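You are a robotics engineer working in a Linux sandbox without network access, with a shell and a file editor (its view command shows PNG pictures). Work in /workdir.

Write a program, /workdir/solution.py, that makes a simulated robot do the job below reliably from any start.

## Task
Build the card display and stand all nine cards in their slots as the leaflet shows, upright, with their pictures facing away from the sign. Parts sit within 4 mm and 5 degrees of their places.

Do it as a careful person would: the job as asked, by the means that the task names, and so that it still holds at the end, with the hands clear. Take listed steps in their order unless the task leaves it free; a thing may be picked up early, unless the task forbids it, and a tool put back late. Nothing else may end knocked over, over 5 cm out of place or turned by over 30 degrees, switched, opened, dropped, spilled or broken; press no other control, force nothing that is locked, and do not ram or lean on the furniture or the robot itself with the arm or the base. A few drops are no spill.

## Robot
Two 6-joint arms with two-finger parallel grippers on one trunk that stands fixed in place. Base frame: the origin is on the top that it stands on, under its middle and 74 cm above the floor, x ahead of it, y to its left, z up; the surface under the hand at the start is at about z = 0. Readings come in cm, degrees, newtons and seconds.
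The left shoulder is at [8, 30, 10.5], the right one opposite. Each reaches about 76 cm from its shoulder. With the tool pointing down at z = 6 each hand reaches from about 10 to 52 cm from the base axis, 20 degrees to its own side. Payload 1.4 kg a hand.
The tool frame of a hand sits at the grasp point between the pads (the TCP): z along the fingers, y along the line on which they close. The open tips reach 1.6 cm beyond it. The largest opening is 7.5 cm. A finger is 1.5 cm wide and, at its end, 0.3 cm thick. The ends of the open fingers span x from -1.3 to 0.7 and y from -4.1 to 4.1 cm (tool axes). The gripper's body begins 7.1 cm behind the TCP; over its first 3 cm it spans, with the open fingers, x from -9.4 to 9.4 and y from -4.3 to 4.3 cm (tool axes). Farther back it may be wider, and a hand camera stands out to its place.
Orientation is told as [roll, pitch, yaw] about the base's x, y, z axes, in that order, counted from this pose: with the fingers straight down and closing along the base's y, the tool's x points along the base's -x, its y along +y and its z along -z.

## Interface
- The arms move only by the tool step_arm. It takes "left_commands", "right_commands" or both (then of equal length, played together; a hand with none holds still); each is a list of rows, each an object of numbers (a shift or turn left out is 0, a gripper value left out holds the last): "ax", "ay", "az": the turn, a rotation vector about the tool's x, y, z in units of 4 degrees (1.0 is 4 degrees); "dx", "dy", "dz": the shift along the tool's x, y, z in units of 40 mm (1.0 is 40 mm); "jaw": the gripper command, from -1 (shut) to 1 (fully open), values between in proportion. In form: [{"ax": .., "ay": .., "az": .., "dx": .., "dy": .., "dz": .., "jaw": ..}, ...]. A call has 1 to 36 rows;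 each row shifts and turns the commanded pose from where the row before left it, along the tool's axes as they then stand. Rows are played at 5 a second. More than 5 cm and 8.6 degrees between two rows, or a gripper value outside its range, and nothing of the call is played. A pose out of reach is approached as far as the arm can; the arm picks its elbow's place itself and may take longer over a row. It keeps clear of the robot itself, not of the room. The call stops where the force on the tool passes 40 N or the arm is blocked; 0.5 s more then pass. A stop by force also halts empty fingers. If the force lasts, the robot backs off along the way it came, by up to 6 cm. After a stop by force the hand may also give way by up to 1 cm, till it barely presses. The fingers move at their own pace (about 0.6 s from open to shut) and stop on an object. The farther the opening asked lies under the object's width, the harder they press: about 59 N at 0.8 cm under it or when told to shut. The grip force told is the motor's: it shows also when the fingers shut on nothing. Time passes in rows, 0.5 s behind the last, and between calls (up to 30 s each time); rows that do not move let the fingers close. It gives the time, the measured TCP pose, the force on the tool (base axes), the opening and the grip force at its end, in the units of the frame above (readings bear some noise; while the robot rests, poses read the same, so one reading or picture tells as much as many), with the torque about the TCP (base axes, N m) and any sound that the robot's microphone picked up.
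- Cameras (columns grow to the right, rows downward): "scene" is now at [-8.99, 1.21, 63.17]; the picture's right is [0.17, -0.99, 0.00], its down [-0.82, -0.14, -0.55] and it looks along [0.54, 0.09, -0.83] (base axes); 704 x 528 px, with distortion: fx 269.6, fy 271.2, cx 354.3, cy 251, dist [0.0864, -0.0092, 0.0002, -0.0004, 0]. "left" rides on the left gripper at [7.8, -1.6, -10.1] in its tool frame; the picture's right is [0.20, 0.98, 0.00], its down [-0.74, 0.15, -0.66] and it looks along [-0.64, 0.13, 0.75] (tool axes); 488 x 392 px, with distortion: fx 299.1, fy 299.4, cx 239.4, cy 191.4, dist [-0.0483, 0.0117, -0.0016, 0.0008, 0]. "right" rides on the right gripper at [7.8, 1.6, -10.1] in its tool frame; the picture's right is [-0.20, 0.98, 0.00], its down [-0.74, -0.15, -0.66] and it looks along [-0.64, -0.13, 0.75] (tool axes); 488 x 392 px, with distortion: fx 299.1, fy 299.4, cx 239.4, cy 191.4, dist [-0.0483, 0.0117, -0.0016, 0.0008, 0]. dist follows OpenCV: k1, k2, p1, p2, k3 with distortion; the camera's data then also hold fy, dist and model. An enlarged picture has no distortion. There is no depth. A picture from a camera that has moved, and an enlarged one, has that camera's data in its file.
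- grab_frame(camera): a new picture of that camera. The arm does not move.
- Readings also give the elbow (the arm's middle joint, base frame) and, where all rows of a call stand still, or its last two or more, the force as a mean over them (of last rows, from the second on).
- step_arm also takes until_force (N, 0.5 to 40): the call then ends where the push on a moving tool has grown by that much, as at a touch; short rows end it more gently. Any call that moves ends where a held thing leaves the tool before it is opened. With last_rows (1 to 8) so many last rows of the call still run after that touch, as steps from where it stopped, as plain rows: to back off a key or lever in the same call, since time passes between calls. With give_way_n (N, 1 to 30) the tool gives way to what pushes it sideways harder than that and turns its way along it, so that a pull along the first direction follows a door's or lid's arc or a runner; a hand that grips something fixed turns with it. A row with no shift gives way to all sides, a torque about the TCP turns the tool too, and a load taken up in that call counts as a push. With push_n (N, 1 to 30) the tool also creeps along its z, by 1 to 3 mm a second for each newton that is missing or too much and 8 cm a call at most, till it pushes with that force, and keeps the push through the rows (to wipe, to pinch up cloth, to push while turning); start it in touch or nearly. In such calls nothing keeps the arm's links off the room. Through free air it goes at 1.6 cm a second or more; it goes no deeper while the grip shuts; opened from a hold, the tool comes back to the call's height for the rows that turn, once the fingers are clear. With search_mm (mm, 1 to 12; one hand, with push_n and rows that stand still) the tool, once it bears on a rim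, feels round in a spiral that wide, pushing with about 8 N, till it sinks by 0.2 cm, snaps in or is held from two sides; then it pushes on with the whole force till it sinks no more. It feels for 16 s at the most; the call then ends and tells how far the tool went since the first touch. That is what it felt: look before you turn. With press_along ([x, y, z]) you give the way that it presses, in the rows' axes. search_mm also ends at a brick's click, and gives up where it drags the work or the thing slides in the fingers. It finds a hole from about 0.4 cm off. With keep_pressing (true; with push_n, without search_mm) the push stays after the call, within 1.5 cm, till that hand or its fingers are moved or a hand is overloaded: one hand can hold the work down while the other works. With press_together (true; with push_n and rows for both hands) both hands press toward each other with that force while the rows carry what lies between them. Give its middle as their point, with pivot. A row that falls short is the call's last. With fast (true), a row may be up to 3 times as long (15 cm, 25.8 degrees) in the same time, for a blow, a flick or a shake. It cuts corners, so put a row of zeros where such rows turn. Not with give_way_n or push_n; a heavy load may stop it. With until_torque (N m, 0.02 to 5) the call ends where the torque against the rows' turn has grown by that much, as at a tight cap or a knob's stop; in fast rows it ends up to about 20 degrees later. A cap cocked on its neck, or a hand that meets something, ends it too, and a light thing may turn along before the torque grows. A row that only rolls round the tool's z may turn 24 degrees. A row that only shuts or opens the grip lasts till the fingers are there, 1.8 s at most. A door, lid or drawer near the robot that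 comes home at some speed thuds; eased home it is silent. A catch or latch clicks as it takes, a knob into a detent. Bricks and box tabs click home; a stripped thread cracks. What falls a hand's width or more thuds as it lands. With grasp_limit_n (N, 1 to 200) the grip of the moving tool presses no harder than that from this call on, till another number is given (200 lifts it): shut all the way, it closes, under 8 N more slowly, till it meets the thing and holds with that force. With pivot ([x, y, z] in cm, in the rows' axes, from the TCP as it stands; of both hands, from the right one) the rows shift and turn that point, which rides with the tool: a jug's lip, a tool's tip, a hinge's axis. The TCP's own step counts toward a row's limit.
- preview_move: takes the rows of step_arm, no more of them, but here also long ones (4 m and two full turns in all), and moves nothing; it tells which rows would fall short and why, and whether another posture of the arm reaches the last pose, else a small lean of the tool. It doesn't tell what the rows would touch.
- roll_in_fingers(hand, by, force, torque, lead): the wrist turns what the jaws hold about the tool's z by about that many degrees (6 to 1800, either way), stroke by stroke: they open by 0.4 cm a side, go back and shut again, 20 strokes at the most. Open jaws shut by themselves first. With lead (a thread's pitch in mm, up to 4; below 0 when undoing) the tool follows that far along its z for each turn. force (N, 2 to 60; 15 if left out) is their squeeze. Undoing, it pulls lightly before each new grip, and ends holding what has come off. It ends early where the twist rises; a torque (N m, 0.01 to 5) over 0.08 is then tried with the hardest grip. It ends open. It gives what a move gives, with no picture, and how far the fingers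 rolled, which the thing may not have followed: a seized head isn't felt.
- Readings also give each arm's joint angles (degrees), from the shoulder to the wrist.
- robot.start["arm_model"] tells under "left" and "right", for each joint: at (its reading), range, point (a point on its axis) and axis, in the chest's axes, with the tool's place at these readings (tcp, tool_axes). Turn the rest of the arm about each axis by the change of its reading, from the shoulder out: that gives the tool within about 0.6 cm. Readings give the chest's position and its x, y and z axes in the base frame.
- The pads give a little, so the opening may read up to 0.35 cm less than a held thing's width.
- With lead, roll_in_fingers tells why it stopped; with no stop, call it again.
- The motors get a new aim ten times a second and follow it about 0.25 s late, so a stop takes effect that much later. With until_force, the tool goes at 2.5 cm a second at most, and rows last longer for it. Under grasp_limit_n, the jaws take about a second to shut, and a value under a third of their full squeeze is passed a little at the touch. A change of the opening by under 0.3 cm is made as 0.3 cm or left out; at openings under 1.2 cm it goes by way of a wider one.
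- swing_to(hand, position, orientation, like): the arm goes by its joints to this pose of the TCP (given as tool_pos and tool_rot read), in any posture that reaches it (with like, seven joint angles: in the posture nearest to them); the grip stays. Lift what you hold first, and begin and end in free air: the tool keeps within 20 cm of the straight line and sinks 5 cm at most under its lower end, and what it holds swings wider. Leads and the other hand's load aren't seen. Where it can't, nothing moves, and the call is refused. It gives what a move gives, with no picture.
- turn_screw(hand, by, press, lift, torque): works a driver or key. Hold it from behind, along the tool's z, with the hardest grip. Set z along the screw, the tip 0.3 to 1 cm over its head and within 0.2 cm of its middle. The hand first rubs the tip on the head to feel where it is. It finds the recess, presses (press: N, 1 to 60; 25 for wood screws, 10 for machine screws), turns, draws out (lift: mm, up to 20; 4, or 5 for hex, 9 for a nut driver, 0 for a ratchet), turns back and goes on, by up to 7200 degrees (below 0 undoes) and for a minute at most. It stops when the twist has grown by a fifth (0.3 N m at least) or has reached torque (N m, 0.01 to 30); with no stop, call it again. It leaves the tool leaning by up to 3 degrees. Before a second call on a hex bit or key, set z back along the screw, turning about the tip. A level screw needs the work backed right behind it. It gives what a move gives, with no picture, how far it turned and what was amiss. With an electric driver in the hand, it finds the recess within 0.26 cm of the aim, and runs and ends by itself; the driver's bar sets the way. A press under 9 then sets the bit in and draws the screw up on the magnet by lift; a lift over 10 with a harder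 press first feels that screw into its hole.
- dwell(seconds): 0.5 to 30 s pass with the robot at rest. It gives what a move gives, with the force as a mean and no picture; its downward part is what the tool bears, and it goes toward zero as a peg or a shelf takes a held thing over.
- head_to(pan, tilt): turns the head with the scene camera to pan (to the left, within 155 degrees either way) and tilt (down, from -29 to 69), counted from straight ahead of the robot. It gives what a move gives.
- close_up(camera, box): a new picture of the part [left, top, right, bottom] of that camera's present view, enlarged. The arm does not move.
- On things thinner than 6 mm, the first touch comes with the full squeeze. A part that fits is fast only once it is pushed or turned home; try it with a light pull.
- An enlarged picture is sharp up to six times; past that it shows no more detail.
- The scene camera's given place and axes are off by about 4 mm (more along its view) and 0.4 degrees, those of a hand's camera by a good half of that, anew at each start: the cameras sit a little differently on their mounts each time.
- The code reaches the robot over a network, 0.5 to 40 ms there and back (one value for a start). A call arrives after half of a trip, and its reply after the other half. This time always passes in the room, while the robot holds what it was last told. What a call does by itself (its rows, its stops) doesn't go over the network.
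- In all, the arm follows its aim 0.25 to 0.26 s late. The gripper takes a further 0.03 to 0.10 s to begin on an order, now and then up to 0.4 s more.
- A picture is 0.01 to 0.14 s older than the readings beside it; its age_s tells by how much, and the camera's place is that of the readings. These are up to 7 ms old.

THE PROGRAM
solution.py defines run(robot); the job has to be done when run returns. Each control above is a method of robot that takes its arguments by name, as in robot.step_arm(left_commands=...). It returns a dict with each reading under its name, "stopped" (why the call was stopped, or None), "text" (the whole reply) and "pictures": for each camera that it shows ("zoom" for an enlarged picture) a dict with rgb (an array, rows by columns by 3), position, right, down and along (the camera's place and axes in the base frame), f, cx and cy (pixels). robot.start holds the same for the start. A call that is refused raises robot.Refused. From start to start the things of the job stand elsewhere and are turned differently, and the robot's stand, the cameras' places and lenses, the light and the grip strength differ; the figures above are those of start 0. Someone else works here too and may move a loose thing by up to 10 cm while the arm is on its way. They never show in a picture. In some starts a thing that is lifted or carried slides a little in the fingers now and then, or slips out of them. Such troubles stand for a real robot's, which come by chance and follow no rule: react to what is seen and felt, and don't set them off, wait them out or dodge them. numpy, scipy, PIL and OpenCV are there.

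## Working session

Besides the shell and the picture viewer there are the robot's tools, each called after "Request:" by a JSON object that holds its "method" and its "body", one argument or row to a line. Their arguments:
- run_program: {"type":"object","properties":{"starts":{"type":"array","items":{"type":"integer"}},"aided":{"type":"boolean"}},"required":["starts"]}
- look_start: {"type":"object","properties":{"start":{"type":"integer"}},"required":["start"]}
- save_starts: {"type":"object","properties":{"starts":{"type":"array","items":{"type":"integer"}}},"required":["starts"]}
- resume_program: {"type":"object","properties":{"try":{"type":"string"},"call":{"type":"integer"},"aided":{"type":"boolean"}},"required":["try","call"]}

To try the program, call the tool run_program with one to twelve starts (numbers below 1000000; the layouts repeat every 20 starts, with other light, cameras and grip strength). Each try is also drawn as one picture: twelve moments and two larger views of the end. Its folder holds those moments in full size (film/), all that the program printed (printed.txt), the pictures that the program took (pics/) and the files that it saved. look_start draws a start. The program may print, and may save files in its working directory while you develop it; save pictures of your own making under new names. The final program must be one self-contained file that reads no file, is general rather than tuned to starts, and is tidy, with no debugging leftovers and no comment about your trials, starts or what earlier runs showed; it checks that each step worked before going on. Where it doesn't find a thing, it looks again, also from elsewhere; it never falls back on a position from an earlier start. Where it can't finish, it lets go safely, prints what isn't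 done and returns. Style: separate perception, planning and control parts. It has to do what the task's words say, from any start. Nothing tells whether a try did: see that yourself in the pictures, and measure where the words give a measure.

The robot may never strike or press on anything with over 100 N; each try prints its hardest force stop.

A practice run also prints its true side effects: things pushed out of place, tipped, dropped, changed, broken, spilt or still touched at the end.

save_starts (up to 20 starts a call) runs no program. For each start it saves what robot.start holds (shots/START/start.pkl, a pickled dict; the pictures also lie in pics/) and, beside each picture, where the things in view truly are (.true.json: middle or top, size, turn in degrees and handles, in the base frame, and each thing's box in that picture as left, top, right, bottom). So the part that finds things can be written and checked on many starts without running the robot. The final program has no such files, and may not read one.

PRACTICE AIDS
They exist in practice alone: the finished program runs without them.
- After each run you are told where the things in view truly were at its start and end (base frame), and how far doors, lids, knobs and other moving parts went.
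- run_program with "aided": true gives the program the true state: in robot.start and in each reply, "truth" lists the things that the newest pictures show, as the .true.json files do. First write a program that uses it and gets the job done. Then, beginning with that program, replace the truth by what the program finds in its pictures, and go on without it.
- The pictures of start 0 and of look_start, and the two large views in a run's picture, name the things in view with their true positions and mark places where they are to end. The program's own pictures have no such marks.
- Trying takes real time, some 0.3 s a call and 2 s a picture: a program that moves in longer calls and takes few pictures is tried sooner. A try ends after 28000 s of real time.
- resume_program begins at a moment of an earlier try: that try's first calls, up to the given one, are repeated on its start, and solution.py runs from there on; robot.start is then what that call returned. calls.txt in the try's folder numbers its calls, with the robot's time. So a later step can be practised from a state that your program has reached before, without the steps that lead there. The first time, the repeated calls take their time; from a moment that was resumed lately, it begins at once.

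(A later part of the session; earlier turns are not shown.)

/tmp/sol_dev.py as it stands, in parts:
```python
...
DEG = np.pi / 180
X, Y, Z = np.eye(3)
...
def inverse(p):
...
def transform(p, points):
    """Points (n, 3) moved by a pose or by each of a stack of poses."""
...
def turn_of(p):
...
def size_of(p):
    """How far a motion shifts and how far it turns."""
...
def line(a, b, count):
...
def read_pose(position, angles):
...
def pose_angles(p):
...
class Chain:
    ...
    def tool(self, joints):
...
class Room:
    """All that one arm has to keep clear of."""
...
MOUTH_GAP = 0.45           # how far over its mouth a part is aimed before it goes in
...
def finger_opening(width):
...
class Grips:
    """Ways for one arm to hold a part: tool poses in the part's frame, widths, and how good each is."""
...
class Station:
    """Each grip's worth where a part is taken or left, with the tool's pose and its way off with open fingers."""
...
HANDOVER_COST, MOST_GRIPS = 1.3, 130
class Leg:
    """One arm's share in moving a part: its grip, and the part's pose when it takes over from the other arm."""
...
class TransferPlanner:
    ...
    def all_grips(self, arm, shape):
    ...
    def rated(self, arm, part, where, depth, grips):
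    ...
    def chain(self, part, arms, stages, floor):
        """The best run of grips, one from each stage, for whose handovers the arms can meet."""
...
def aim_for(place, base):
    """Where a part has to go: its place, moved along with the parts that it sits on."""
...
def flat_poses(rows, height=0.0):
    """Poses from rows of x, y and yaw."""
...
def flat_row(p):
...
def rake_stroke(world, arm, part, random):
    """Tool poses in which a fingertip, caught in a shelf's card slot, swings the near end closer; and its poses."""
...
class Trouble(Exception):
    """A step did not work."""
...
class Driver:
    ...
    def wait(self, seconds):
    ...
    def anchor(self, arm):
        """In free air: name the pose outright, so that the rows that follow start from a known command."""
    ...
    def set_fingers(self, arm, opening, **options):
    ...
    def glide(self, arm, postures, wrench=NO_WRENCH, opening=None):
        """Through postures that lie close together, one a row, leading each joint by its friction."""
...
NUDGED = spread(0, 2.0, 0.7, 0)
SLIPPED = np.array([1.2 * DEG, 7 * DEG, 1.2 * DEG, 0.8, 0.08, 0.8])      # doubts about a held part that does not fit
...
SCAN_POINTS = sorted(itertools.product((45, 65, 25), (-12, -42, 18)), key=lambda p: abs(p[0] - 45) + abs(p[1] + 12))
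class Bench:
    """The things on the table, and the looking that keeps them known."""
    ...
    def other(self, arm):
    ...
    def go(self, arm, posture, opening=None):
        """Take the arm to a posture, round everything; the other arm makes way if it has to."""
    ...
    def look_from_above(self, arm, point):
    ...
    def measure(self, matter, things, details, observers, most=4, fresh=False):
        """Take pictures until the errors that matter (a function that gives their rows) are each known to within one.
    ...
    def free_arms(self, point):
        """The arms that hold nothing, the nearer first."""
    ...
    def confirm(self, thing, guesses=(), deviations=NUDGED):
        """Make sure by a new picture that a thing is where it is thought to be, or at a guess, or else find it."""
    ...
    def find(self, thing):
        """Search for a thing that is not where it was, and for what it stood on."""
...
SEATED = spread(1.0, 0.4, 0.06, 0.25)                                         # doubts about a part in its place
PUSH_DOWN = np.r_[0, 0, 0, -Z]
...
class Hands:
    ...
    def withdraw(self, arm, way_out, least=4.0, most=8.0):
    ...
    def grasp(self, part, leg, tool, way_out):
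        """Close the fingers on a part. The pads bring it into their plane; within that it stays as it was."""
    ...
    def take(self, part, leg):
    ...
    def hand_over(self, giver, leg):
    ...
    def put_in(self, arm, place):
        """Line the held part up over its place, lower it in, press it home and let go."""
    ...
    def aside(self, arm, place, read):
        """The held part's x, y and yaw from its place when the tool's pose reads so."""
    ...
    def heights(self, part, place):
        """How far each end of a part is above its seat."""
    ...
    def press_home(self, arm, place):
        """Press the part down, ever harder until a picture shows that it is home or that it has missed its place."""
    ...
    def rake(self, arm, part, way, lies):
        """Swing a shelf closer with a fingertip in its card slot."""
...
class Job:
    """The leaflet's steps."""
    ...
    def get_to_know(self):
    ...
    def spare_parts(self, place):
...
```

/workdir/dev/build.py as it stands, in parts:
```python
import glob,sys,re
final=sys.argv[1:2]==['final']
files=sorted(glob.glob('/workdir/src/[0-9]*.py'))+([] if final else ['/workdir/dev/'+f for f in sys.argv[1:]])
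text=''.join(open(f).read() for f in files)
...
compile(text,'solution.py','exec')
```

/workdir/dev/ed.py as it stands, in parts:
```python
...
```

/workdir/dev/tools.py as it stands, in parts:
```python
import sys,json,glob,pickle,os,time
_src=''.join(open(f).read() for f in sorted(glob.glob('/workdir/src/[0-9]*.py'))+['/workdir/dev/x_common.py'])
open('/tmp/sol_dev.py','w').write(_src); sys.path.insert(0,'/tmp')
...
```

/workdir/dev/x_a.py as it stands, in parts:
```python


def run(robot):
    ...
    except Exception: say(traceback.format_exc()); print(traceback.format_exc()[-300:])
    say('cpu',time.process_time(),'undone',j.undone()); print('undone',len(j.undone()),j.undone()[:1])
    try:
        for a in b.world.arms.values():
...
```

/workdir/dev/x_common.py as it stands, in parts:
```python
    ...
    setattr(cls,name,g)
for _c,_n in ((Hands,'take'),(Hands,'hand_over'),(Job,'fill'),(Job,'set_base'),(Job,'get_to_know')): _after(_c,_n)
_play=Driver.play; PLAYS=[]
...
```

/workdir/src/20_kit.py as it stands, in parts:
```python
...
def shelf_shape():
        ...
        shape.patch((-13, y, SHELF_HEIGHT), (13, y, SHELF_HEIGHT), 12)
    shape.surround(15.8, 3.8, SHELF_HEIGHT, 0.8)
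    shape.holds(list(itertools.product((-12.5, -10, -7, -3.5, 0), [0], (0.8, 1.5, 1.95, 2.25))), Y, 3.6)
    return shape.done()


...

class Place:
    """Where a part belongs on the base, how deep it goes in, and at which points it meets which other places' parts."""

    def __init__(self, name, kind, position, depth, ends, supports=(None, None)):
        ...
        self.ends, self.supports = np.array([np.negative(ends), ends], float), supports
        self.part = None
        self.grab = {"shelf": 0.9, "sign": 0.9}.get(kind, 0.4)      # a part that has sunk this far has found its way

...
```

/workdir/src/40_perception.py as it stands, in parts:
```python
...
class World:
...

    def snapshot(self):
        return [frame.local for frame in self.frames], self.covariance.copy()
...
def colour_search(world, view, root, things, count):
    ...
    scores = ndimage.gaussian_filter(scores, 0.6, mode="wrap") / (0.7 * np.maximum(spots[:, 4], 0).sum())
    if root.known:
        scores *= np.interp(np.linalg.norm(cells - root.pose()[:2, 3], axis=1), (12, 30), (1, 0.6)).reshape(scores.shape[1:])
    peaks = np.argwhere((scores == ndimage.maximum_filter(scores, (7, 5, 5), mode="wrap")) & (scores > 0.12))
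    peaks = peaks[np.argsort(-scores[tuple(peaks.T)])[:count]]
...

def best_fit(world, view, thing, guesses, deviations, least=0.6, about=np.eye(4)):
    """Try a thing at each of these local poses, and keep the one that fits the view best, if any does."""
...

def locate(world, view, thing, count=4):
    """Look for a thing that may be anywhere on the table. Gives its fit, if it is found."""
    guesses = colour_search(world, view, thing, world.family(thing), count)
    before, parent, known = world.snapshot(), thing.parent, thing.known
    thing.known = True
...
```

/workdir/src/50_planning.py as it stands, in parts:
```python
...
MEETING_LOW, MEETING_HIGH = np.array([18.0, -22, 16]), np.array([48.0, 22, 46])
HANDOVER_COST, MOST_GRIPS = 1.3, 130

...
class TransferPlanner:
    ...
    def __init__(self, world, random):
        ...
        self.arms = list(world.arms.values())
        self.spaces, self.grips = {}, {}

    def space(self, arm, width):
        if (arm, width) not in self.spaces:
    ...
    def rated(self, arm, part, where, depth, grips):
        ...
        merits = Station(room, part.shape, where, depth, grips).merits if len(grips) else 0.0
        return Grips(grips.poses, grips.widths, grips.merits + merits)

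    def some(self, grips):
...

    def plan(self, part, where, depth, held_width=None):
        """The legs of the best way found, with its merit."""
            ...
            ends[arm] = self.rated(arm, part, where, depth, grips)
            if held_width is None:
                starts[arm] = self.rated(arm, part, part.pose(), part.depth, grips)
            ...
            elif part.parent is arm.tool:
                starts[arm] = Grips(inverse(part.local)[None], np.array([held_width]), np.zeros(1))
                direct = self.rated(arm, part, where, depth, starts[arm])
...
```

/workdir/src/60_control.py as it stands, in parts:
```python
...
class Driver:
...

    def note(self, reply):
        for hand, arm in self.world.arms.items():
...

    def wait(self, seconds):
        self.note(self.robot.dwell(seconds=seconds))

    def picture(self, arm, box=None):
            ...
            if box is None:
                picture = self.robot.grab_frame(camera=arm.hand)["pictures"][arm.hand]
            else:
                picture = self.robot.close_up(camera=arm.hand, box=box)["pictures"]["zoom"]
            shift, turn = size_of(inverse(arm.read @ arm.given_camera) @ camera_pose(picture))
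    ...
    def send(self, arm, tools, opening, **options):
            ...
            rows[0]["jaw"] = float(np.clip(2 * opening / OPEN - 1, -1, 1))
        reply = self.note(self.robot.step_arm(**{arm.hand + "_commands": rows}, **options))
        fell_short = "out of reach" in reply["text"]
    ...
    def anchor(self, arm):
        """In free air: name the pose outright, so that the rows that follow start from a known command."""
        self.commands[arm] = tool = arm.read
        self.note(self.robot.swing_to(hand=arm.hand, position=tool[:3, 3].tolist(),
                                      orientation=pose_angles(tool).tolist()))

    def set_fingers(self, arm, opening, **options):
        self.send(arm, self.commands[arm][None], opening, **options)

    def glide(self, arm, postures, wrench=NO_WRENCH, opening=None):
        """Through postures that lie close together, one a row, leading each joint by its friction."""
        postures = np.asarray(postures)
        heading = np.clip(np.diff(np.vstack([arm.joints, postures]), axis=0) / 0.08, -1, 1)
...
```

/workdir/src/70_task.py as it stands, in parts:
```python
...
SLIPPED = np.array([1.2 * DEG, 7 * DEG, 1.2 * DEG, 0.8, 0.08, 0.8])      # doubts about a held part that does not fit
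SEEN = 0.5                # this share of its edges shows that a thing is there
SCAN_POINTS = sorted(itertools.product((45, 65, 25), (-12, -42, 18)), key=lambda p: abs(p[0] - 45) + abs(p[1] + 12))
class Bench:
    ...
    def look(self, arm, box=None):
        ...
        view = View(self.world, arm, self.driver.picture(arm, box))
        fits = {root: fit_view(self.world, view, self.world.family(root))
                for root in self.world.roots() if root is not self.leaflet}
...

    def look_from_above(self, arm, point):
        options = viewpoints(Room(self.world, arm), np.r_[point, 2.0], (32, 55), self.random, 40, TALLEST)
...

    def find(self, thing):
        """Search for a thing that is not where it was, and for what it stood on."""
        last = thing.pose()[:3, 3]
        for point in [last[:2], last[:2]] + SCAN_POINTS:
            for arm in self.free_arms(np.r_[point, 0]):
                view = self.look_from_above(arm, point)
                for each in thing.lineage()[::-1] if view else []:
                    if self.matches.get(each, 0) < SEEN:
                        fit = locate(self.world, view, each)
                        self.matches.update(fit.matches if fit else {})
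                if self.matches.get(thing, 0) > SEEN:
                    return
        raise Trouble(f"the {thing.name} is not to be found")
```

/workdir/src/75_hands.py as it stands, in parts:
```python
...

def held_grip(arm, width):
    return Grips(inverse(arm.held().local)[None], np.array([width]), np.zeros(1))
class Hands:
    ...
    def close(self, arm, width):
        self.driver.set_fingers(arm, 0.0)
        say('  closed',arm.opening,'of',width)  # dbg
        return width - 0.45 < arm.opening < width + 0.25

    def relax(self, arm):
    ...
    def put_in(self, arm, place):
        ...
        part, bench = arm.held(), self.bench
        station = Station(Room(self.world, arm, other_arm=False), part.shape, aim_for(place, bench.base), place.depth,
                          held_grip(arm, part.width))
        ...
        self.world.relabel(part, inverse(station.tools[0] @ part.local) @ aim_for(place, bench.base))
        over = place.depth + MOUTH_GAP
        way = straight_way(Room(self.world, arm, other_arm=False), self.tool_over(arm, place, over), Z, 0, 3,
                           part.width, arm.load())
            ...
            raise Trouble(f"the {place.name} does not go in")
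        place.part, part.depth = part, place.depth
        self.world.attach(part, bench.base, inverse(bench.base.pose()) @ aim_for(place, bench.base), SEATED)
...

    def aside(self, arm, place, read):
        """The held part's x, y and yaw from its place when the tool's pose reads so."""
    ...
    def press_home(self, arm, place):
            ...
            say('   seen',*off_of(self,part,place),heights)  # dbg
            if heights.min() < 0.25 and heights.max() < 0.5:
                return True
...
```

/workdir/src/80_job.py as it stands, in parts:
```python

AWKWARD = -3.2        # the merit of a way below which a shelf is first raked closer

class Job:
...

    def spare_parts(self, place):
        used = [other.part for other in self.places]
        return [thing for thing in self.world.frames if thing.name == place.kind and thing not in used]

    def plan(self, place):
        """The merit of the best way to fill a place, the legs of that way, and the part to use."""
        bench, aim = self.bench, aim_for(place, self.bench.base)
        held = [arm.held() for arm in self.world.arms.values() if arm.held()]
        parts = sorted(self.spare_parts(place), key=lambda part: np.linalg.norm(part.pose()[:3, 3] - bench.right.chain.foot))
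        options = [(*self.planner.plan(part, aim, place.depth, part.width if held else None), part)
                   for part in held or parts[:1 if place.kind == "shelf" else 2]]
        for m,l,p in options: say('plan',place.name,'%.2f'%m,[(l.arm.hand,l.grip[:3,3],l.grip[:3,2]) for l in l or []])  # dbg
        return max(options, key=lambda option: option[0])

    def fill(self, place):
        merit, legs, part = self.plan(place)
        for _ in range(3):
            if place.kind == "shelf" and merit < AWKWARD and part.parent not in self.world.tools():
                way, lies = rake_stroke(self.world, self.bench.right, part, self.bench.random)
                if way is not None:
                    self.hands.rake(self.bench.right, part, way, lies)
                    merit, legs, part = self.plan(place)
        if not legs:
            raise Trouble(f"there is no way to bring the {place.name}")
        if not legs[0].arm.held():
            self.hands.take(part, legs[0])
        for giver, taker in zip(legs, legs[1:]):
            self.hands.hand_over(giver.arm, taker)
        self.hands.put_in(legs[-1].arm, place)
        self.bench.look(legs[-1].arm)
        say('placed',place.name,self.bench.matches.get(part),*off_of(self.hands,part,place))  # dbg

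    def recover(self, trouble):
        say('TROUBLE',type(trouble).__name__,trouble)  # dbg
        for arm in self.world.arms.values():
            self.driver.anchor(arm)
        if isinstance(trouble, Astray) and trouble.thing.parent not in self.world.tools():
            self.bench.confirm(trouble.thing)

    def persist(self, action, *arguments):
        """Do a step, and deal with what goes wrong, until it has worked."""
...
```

```bash
cd /workdir/dev; cat > /tmp/e4.py <<'EOF'
import sys; sys.path.insert(0,'/workdir/dev')
from ed import *
sub('20','''    shape.surround(15.8, 3.8, SHELF_HEIGHT, 0.8)
''','')
sub('40','''    if root.known:
        scores *= np.interp(np.linalg.norm(cells - root.pose()[:2, 3], axis=1), (12, 30), (1, 0.6)).reshape(scores.shape[1:])
''','')
sub('40','''def best_fit(''','''CELL, DIRECTIONS = 0.3, 12        # of the maps in which outlines are sought
NEARBY, LONGEST = 60, 50          # in cells: how far a thing is sought from a point, and how far it reaches from its middle


def edge_maps(world, view, thing, centre, height):
    """A view laid out flat at this height round a point: for each direction, how strong the edges across it are."""
    offsets = np.arange(-NEARBY - LONGEST, NEARBY + LONGEST + 1) * CELL
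    points = np.stack(np.broadcast_arrays(centre[0] + offsets[:, None], centre[1] + offsets, height), -1)
    pixels = view.project(transform(inverse(view.camera.pose()), points))
    flat = np.sqrt(view.colours(pixels) + 10)
    slopes = np.stack(np.gradient(flat, axis=(0, 1)), -1)
    angles = np.arange(DIRECTIONS) * np.pi / DIRECTIONS
    across = np.linalg.norm(slopes @ np.array([np.cos(angles), np.sin(angles)]), axis=2)
    strength = np.tanh(np.maximum(across - 1.5 * np.roll(across, DIRECTIONS // 2, -1), 0) / 1.2)
    strength = ndimage.maximum_filter(strength, (2, 2, 1))
    strength = ndimage.gaussian_filter(strength, (0.7, 0.7, 0)) - ndimage.uniform_filter(strength, (9, 9, 1))
    others = [other for other in world.things() if other is not thing and other.shape.weight]
    shown = ndimage.binary_erosion(view.shows(pixels, view.covered_by(world, others)), iterations=2)
    return np.moveaxis(strength * shown[..., None], -1, 0).astype(np.float32)


def outline_search(world, view, thing, rests, centre, count):
    """Where near a point the edges in a view suggest a loose part, lying in one of these ways but turned any way."""
    maps, found, size = {}, [], 2 * NEARBY + 1
    yaws = np.arange(0, 360, 3) * DEG
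    for rest in rests:
        edges = outline_edges(thing.shape, transform(inverse(rest), 99 * Z[None] + 0.1)[0])
        faces = edges[:, 6:12].reshape(-1, 2, 3) @ rest[2, :3]
        on_top = (faces.max(1) > 0.5) | (edges[:, 13] < 0)
        spots = []
        for a, b in zip(transform(rest, edges[on_top, :3]), transform(rest, edges[on_top, 3:6])):
            if abs(b[2] - a[2]) < 0.4:
                steps = line(a, b, 2 * int(np.linalg.norm(b - a) / 1.5) + 3)[1::2]
                spots += [(*step[:2], np.round(2 * step[2]) / 2, np.arctan2(*(b - a)[1::-1]) + np.pi / 2) for step in steps]
        spots = np.array(spots)
        for height in set(spots[:, 2]) - set(maps):
            maps[height] = edge_maps(world, view, thing, centre, height)
        scores = np.zeros((len(yaws), size, size), np.float32)
        for score, yaw in zip(scores, yaws):
            cells = np.rint(transform(pose(turn=yaw * Z), spots[:, :3])[:, :2] / CELL).astype(int) + LONGEST
            directions = np.rint((spots[:, 3] + yaw) / np.pi * DIRECTIONS).astype(int) % DIRECTIONS
            for (i, j), height, direction in zip(cells, spots[:, 2], directions):
                score += maps[height][direction, i:i + size, j:j + size]
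        for k, i, j in np.argwhere((scores == ndimage.maximum_filter(scores, 7, mode="wrap")) & (scores > 0.6 * scores.max())):
            place = np.r_[centre[:2] + (np.array([i, j]) - NEARBY) * CELL, 0]
            found.append((scores[k, i, j] / len(spots), pose(place, yaws[k] * Z) @ rest))
    return sorted(found, key=lambda each: -each[0])[:count]


def best_fit(''')
EOF
python3 /tmp/e4.py; cat > /tmp/t3.py <<'EOF'
import sys; sys.path.insert(0,'/workdir/dev')
from tools import *
for n in (288,292,294,297,299,301,305,307,311,317):
    b,a,v=load_look('037_start18',n); w=b.world
    for p in b.shelves+[b.sign]:
        if p.parent is b.green_tray: w.detach(p)
    p=b.shelves[2]; p0=p.pose(); t=time.time()
    g=outline_search(w,v,p,[pose(0.5*Z)],p0[:3,3],6); t1=time.time()
    f=best_fit(w,v,p,[x for s,x in g],spread(0.3,2.5,0.6,0.2))
    print(n,[(flat_row(inverse(p0)@x)/[1,1,DEG]).round().astype(int).tolist()+[round(float(s),2)] for s,x in g][::2],f and (int(f.total),round(float(f.overall),2)),flat_row(inverse(p0)@p.pose())/[1,1,DEG],'%.1f %.1f'%(t1-t,time.time()-t1))
EOF
python3 /tmp/t3.py
```

```text
288 [[-1, -7, -178, 0.13], [7, -7, -178, 0.11], [14, -6, 2, 0.09]] (136, 0.91) [-0.23 -7.05  3.13] 0.3 0.6
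292 [[0, -7, -178, 0.28]] (183, 0.95) [  -0.35   -7.21 -176.83] 0.3 0.2
294 [[0, -7, -178, 0.21], [7, -7, 2, 0.13]] (142, 0.92) [  -0.14   -7.07 -176.98] 0.3 0.3
297 [[0, -7, -178, 0.16], [-8, -8, -178, 0.13], [-3, -7, -178, 0.11]] (123, 0.99) [  -0.31   -7.3  -176.82] 0.3 0.4
299 [[0, -7, 2, 0.27]] (185, 0.99) [-0.46 -7.25  3.2 ] 0.3 0.2
301 [[0, -7, -178, 0.17], [-8, -8, 2, 0.14], [-5, -8, 2, 0.1]] (108, 1.0) [  -0.13   -7.4  -176.9 ] 0.3 0.3
305 [[0, -7, -178, 0.13], [-8, -8, -175, 0.11], [-15, -8, -178, 0.08]] (91, 1.0) [  -0.21   -7.43 -176.84] 0.3 0.3
307 [[0, -7, 2, 0.09], [-8, -8, -178, 0.07], [-15, -8, 2, 0.06]] (70, 0.99) [-0.26 -7.38  2.86] 0.3 0.3
311 [[25, 0, 83, 0.07], [0, -7, -178, 0.07], [24, 1, -145, 0.06]] (43, 0.86) [  -0.3    -7.3  -176.49] 0.2 0.4
317 [[0, -7, -178, 0.19], [7, -7, -178, 0.14], [4, -7, -178, 0.12]] (137, 0.96) [  -0.32   -7.26 -176.81] 0.3 0.5
```

```bash
cd /workdir/dev; cat > /tmp/e5.py <<'EOF'
import sys; sys.path.insert(0,'/workdir/dev')
from ed import *
# kit
sub('20','''        self.part = None
''','''        self.lean = pose(turn=CARD_LEAN * X * kind.endswith("card"))
        self.part = None
''')
sub('20','''class Place:''','''CARD_LEAN = 2.6 * DEG       # a card that is balanced in its slot topples against a wall, so it is leant on the front one


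class Place:''')
# perception
sub('40','''def locate(world, view, thing, count=4):''','''def locate_part(world, view, part, near):
    """Look round a point for a part that has been moved aside. Gives its fit, if it is found."""
    last = part.pose()
    guesses = outline_search(world, view, part, [pose(last[2, 3] * Z)], near, 12)
    guesses = [guess for _, guess in guesses if guess[:3, 0] @ last[:3, 0] > 0.3][:5]
    return refit(world, view, part, guesses, spread(0.3, 2.5, 0.6, 0.2))


def locate(world, view, thing, count=4):''')
between('40','''    before, parent, known = world.snapshot()''',None,'''    return refit(world, view, thing, [guess for guess, score in guesses if score > 0.6 * guesses[0][1]],
                 spread(0.7 if thing.name == "leaflet" else 0.03, 3.5, 1.2, 0.03))


def refit(world, view, thing, guesses, deviations):
    """Put a thing at the best of these poses in the world, if a view shows enough of it there."""
    before, parent, known = world.snapshot(), thing.parent, thing.known
    thing.known = True
    world.attach(thing, None, thing.pose(), np.zeros(6))
    fit = best_fit(world, view, thing, guesses, deviations, 0.72 if thing.shape.weight else 0.6)
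    if fit and fit.total > 60:
        return fit
    thing.parent, thing.known = parent, known
    world.restore(before)
    return None
''')
sub('40','''    def snapshot(self):''','''    def shaky(self, thing):
        """Whether it is so open how a thing leans in what holds it that it is best fitted by itself."""
        first = thing.unknowns.start
        return thing not in self.roots() and self.covariance[first, first] > (1.5 * DEG) ** 2

    def snapshot(self):''')
# control
between('60','    def note(self, reply):','    def wait(','''    def call(self, control, **arguments):
        try:
            return getattr(self.robot, control)(**arguments)
        except self.robot.Refused as refusal:
            raise Trouble(f"{control} was refused: {refusal}") from refusal

    def note(self, reply):
        for hand, arm in self.world.arms.items():
            arm.moved_to(read_pose(reply[hand + "_tool_pos"], reply[hand + "_tool_rot"]))
            arm.opening = max(reply[hand + "_width"], 0.0)
        return reply

''')
sub('60','self.robot.dwell(seconds=seconds)','self.call("dwell", seconds=seconds)')
sub('60','self.robot.grab_frame(camera=arm.hand)','self.call("grab_frame", camera=arm.hand)')
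sub('60','self.robot.close_up(camera=arm.hand, box=box)','self.call("close_up", camera=arm.hand, box=box)')
sub('60','self.robot.step_arm(**{','self.call("step_arm", **{')
between('60','''        self.commands[arm] = tool = arm.read''','    def set_fingers(','''        tool = arm.read
        try:
            self.note(self.call("swing_to", hand=arm.hand, position=tool[:3, 3].tolist(),
                                orientation=pose_angles(tool).tolist()))
        except Trouble as trouble:
            say('!! anchor',trouble)  # dbg
            return
        self.commands[arm] = tool

''')
# bench
between('70','''        fits = {root: fit_view(''','''    def look_from_above''','''        world, shaky = self.world, [thing for thing in self.world.things() if self.world.shaky(thing)]
        fits = {root: fit_view(world, view, [thing for thing in world.family(root) if thing not in shaky])
                for root in world.roots() if root is not self.leaflet}
        for root, fit in fits.items():
            if not fit.good and fit.total > 60 and root.parent is None:
                fits[root] = best_fit(world, view, root, [root.local], NUDGED, 0.7) or fit
            elif not fit.good and fit.total > 30 and root.parent:
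                fits[root] = best_fit(world, view, root, [root.local], SLIPPED, 0.65, inverse(root.local)) or fit
            self.matches.update(fits[root].matches)
        for thing in shaky:
            fit = fits[thing.parent].good and best_fit(world, view, thing, [thing.local], np.zeros(6), 0.65)
            if fit:
                fits[thing] = fit
                self.matches.update(fit.matches)
        return view, fits

''')
between('70','''    def find(self, thing):''',None,'''    def find(self, thing):
        """Search for a thing that is not where it was, and for what it stood on."""
        last, root = thing.pose()[:3, 3], thing.lineage()[-1]
        for point in [last[:2], last[:2]] + SCAN_POINTS:
            for arm in self.free_arms(np.r_[point, 0]):
                view = self.look_from_above(arm, point)
                if view and root in self.fixtures and self.matches.get(root, 0) < SEEN:
                    fit = locate(self.world, view, root)
                    self.matches.update(fit.matches if fit else {})
                if view and thing not in self.fixtures and self.matches.get(thing, 0) < SEEN:
                    fit = locate_part(self.world, view, thing, point)
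                    self.matches.update(fit.matches if fit else {})
                if self.matches.get(thing, 0) > SEEN:
                    say('found',thing.name,thing.pose()[:3,3],'was',last)  # dbg
                    return
        raise Trouble(f"the {thing.name} is not to be found")

    def examine(self, parts):
        """Measure afresh how these parts stand on the base."""
        middles = [part.pose() @ pose(part.shape.middle) for part in parts]
        for part in parts:
            self.world.loosen(part, UNSEEN * (1 if part in self.cards else 0.4))
            self.matches.pop(part, None)

        def errors():
            return np.vstack([self.world.errors(part, self.base, middle, EXAMINED) for part, middle in zip(parts, middles)])

        points = np.vstack([transform(part.pose(), part.shape.skin) for part in parts])
        for _ in range(2):
            self.measure(errors, self.world.family(self.base), [points], self.free_arms(points.mean(0)), fresh=True)
            if all(self.matches.get(part, 0) > SEEN for part in parts):
                return
        for part in parts:
            if self.matches.get(part, 0) < SEEN:
                self.confirm(part, [part.local], 2 * UNSEEN)
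''')
sub('70','''SEEN = 0.5 ''','''UNSEEN = np.array([3 * DEG, 1.2 * DEG, 0.6 * DEG, 0.1, 0.06, 0.3])       # how a card may have moved in its slot
EXAMINED = np.array([0.5 * DEG, 1 * DEG, 1.5 * DEG, 0.12, 0.1, 0.15])    # how exactly a placed part is measured
SEEN = 0.5 ''')
# hands
sub('75','''        self.driver.set_fingers(arm, 0.0)
        say('  closed',arm.opening,'of',width)  # dbg
        return width - 0.45 < arm.opening < width + 0.25
''','''        self.driver.set_fingers(arm, 0.0, grasp_limit_n=200)
        say('  closed',arm.opening,'of',width)  # dbg
        return grips_something(arm, width)
''')
sub('75','''def held_grip(''','''def grips_something(arm, width):
    """Whether the shut fingers are as far apart as a thing of this width leaves them."""
    return max(width - 0.45, 0.07) < arm.opening < width + 0.25


def held_grip(''')
between('75','''        station = Station(Room(self.world, arm, other_arm=False), part.shape, aim_for(place''','''        over = place.depth + MOUTH_GAP
        way''','''        goal = aim_for(place, bench.base) @ place.lean
        station = Station(Room(self.world, arm, other_arm=False), part.shape, goal, place.depth, held_grip(arm, part.width))
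        if not np.isfinite(station.merits[0]):
            raise Trouble(f"the {place.name} cannot be reached with this grip")
        self.world.relabel(part, inverse(station.tools[0] @ part.local) @ goal)
''')
between('75','''        place.part, part.depth = part, place.depth''','''    def aside(''','''        self.let_go(arm, place, station.exits[0])

    def let_go(self, arm, place, way_out):
        """Leave the held part in its place. The grip is eased before it opens, so that the part gets no flick."""
        part, base = arm.held(), self.bench.base
        if part in self.bench.cards:
            against_wall = arm.solve(self.tool_over(arm, place, 0.0, -0.11 * Y))
            self.driver.glide(arm, line(arm.joints, against_wall, 4)[[1, 2, 3, 3]], 2.0 * PUSH_DOWN)
        self.driver.set_fingers(arm, 0.0, grasp_limit_n=2)
        say('  let go',*off_of(self,part,place))  # dbg
        place.part, part.depth = part, place.depth
        self.world.attach(part, base, inverse(base.pose()) @ aim_for(place, base) @ place.lean,
                          SEATED * ((2, 1, 1, 1, 1, 1) if part in self.bench.cards else 1))
        self.driver.set_fingers(arm, finger_opening(part.width), grasp_limit_n=200)
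        self.withdraw(arm, way_out)

    def reseat(self, part, leg, place, where):
        """Grip a part that sits badly in its place, as if it stood at this pose; press it home and let go."""
        arm = leg.arm
        station = Station(Room(self.world, arm, [part], other_arm=False), part.shape, where, place.depth,
                          Grips(leg.grip[None], np.array([leg.width]), np.zeros(1)))
        self.grasp(part, leg, station.tools[0], station.exits[0])
        self.world.relabel(part, inverse(station.tools[0] @ inverse(leg.grip)) @ where)
        if self.press_home(arm, place):
            return self.let_go(arm, place, station.exits[0])
        self.withdraw(arm, Z, place.depth + 1, place.depth + 4)

    def tool_over(self, arm, place, height, aside=np.zeros(3)):
        return aim_for(place, self.bench.base) @ flat_poses(aside, height) @ place.lean @ inverse(arm.held().local)

''')
sub('75','if heights.min() < 0.25 and heights.max() < 0.5:','if heights.min() < 0.18 and heights.mean() < 0.27:')
# planner
sub('50','''        self.spaces, self.grips = {}, {}
''','''        self.spaces, self.grips = {}, {}
        self.failures = []      # legs in which something went wrong, each with its part
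''')
sub('50','''        return Grips(grips.poses, grips.widths, grips.merits + merits)
''','''        for failed, leg in self.failures:
            if failed is part and leg.arm is arm:
                shifts, turns = size_of(inverse(leg.grip) @ grips.poses)
                merits = merits - FAILURE_COST * np.exp(-(shifts / 2.5) ** 2 - (turns / (20 * DEG)) ** 2)
        return Grips(grips.poses, grips.widths, grips.merits + merits)

    def best_leg(self, part, where, depth):
        """The best grip of either arm on a part that stands at this pose and stays there."""
        options = [(arm, self.rated(arm, part, where, depth, self.all_grips(arm, part.shape))) for arm in self.arms]
        arm, grips = max(options, key=lambda option: option[1].merits.max())
        if not np.isfinite(grips.merits.max()):
            return None
        return Leg(arm, grips.poses[grips.merits.argmax()], grips.widths[grips.merits.argmax()])
''')
sub('50','HANDOVER_COST, MOST_GRIPS = 1.3, 130','HANDOVER_COST, FAILURE_COST, MOST_GRIPS = 1.3, 1.6, 130')
# job
between('80','''    def spare_parts(''',None,'''    def spare_parts(self, place):
        """The parts that may go in a place: the one in hand or on the base, or else the nearest."""
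        used = [other.part for other in self.places]
        parts = [thing for thing in self.world.frames if thing.name == place.kind and thing not in used]
        parts.sort(key=lambda part: np.linalg.norm(part.pose()[:3, 3] - self.bench.right.chain.foot))
        begun = [part for part in parts if part.parent in self.world.tools() + [self.bench.base]]
        return begun[:1] or parts[:1 if place.kind == "shelf" else 2]

    def plan(self, place):
        """The merit of the best way to fill a place, the legs of that way, and the part to use."""
        goal = aim_for(place, self.bench.base) @ place.lean
        options = [(*self.planner.plan(part, goal, place.depth), part) for part in self.spare_parts(place)]
        for m,l,p in options: say('plan',place.name,'%.2f'%m,[(l.arm.hand,l.grip[:3,3],l.grip[:3,2]) for l in l or []])  # dbg
        return max(options, key=lambda option: option[0])

    def fill(self, place):
        merit, legs, part = self.plan(place)
        for _ in range(3):
            if place.kind == "shelf" and merit < AWKWARD and part.parent is None:
                way, lies = rake_stroke(self.world, self.bench.right, part, self.bench.random)
                if way is not None:
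                    self.hands.rake(self.bench.right, part, way, lies)
                    merit, legs, part = self.plan(place)
        if not legs:
            raise Trouble(f"there is no way to bring the {place.name}")
        leg = legs[0]
        try:
            if not leg.arm.held():
                self.hands.take(part, leg)
            for giver, leg in zip(legs, legs[1:]):
                self.hands.hand_over(giver.arm, leg)
            self.hands.put_in(leg.arm, place)
        except Trouble as trouble:
            if not isinstance(trouble, Astray):
                self.planner.failures.append((part, leg))
            raise

    def fault(self, place):
        """How far a part is from its place, as a share of what the task allows."""
        middle = pose(place.part.shape.middle)
        off = inverse(self.bench.base.pose() @ place.local @ middle) @ place.part.pose() @ middle
        say('  sits',place.name,'%.2f'%self.bench.matches.get(place.part,0),off[:3,3],turn_of(off)/DEG)  # dbg
        return max(np.linalg.norm(off[:3, 3]) / MOST_SHIFT, np.arccos(min(off[2, 2], 1)) / MOST_TURN)

    def mend(self, place):
        """Seat a part anew. If that does not work, the place is open again."""
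        part, far_off = place.part, self.fault(place) > 3
        place.part, goal = None, aim_for(place, self.bench.base) @ place.lean
        off = inverse(goal) @ part.pose()
        where = goal @ pose(off[:3, 3], turn_of(off) * (0.55, 1, 1))
        leg = None if far_off else self.planner.best_leg(part, where, place.depth)
        try:
            if leg:
                self.hands.reseat(part, leg, place, where)
        except Trouble as trouble:
            self.planner.failures.append((part, leg))
            self.recover(trouble)

    def complete(self, step):
        """Fill a step's places until a fresh look shows that its parts sit well. Tells whether any had to be mended."""
        for attempt in range(6):
            for place in sorted(step, key=lambda place: -place.local[0, 3]):
                if not place.part:
                    self.persist(self.fill, place)
            self.persist(self.bench.examine, [place.part for place in step])
            faulty = [place for place in step if self.fault(place) > 0.9 + 0.03 * attempt]
            if not faulty or attempt == 5:
                return attempt > 0
            for place in faulty:
                self.mend(place)

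    def recover(self, trouble):
        say('TROUBLE',type(trouble).__name__,trouble)  # dbg
        for arm in self.world.arms.values():
            self.driver.anchor(arm)
        if isinstance(trouble, Astray) and trouble.thing.parent not in self.world.tools():
            self.bench.confirm(trouble.thing)

    def persist(self, action, *arguments):
        """Do a step, and deal with what goes wrong, until it has worked."""
        for _ in range(5):
            try:
                return action(*arguments)
            except Trouble as trouble:
                self.recover(trouble)
        return action(*arguments)

    def do(self):
        bench = self.bench
        if not bench.base.known:
            self.get_to_know()
        if not any(place.part for place in self.places):
            self.persist(self.set_base)
        for part in bench.shelves + [bench.sign]:
            if part.parent is bench.green_tray:
                self.world.detach(part)
        for step in self.steps:
            if not all(place.part for place in step):
                self.complete(step)
        for _ in range(3):
            if not any([self.complete(row) for row in self.steps[-3:]]):
                break

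    def undone(self):
        return [place.name for place in self.places if not place.part or self.fault(place) > 1]


def run(robot):
    job = Job(Bench(robot))
    try:
        job.do()
    except Trouble as trouble:
        print(f"Giving up: {trouble}. Not done: {', '.join(job.undone())}.")
''')
sub('80','''AWKWARD = ''','''MOST_SHIFT, MOST_TURN = 0.4, 5 * DEG      # how well a part has to sit
AWKWARD = ''')
sub('50','def plan(self, part, where, depth, held_width=None):','def plan(self, part, where, depth):')
sub('50','            if held_width is None:','            if part.parent not in self.world.tools():')
sub('50','np.array([held_width])','np.array([part.width])')
EOF
python3 /tmp/e5.py; python3 - <<'EOF'
s=open('/workdir/dev/x_a.py').read()
s=s.replace("""    say('cpu',time.process_time(),'undone',j.undone()); print('undone',len(j.undone()),j.undone()[:1])
""","""    u=j.undone(); say('cpu',time.process_time(),'undone',u); print('undone',len(u),u[:1])
""")
open('/workdir/dev/x_a.py','w').write(s)
s=open('/workdir/dev/x_common.py').read()
s=s.replace("(Job,'fill'),","(Job,'fill'),(Job,'mend'),")
open('/workdir/dev/x_common.py','w').write(s)
EOF
python3 build.py x_common.py x_a.py; python3 /tmp/t1.py | tail -2
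```

```text
plan purple card -2.61 [('right', array([2.4, 0. , 3.5]), array([ 0.5 ,  0.  , -0.87]))]
037_start15 10 [ 0.7  -0.7   0.17] [1.] [2.68] 6 1.5
```

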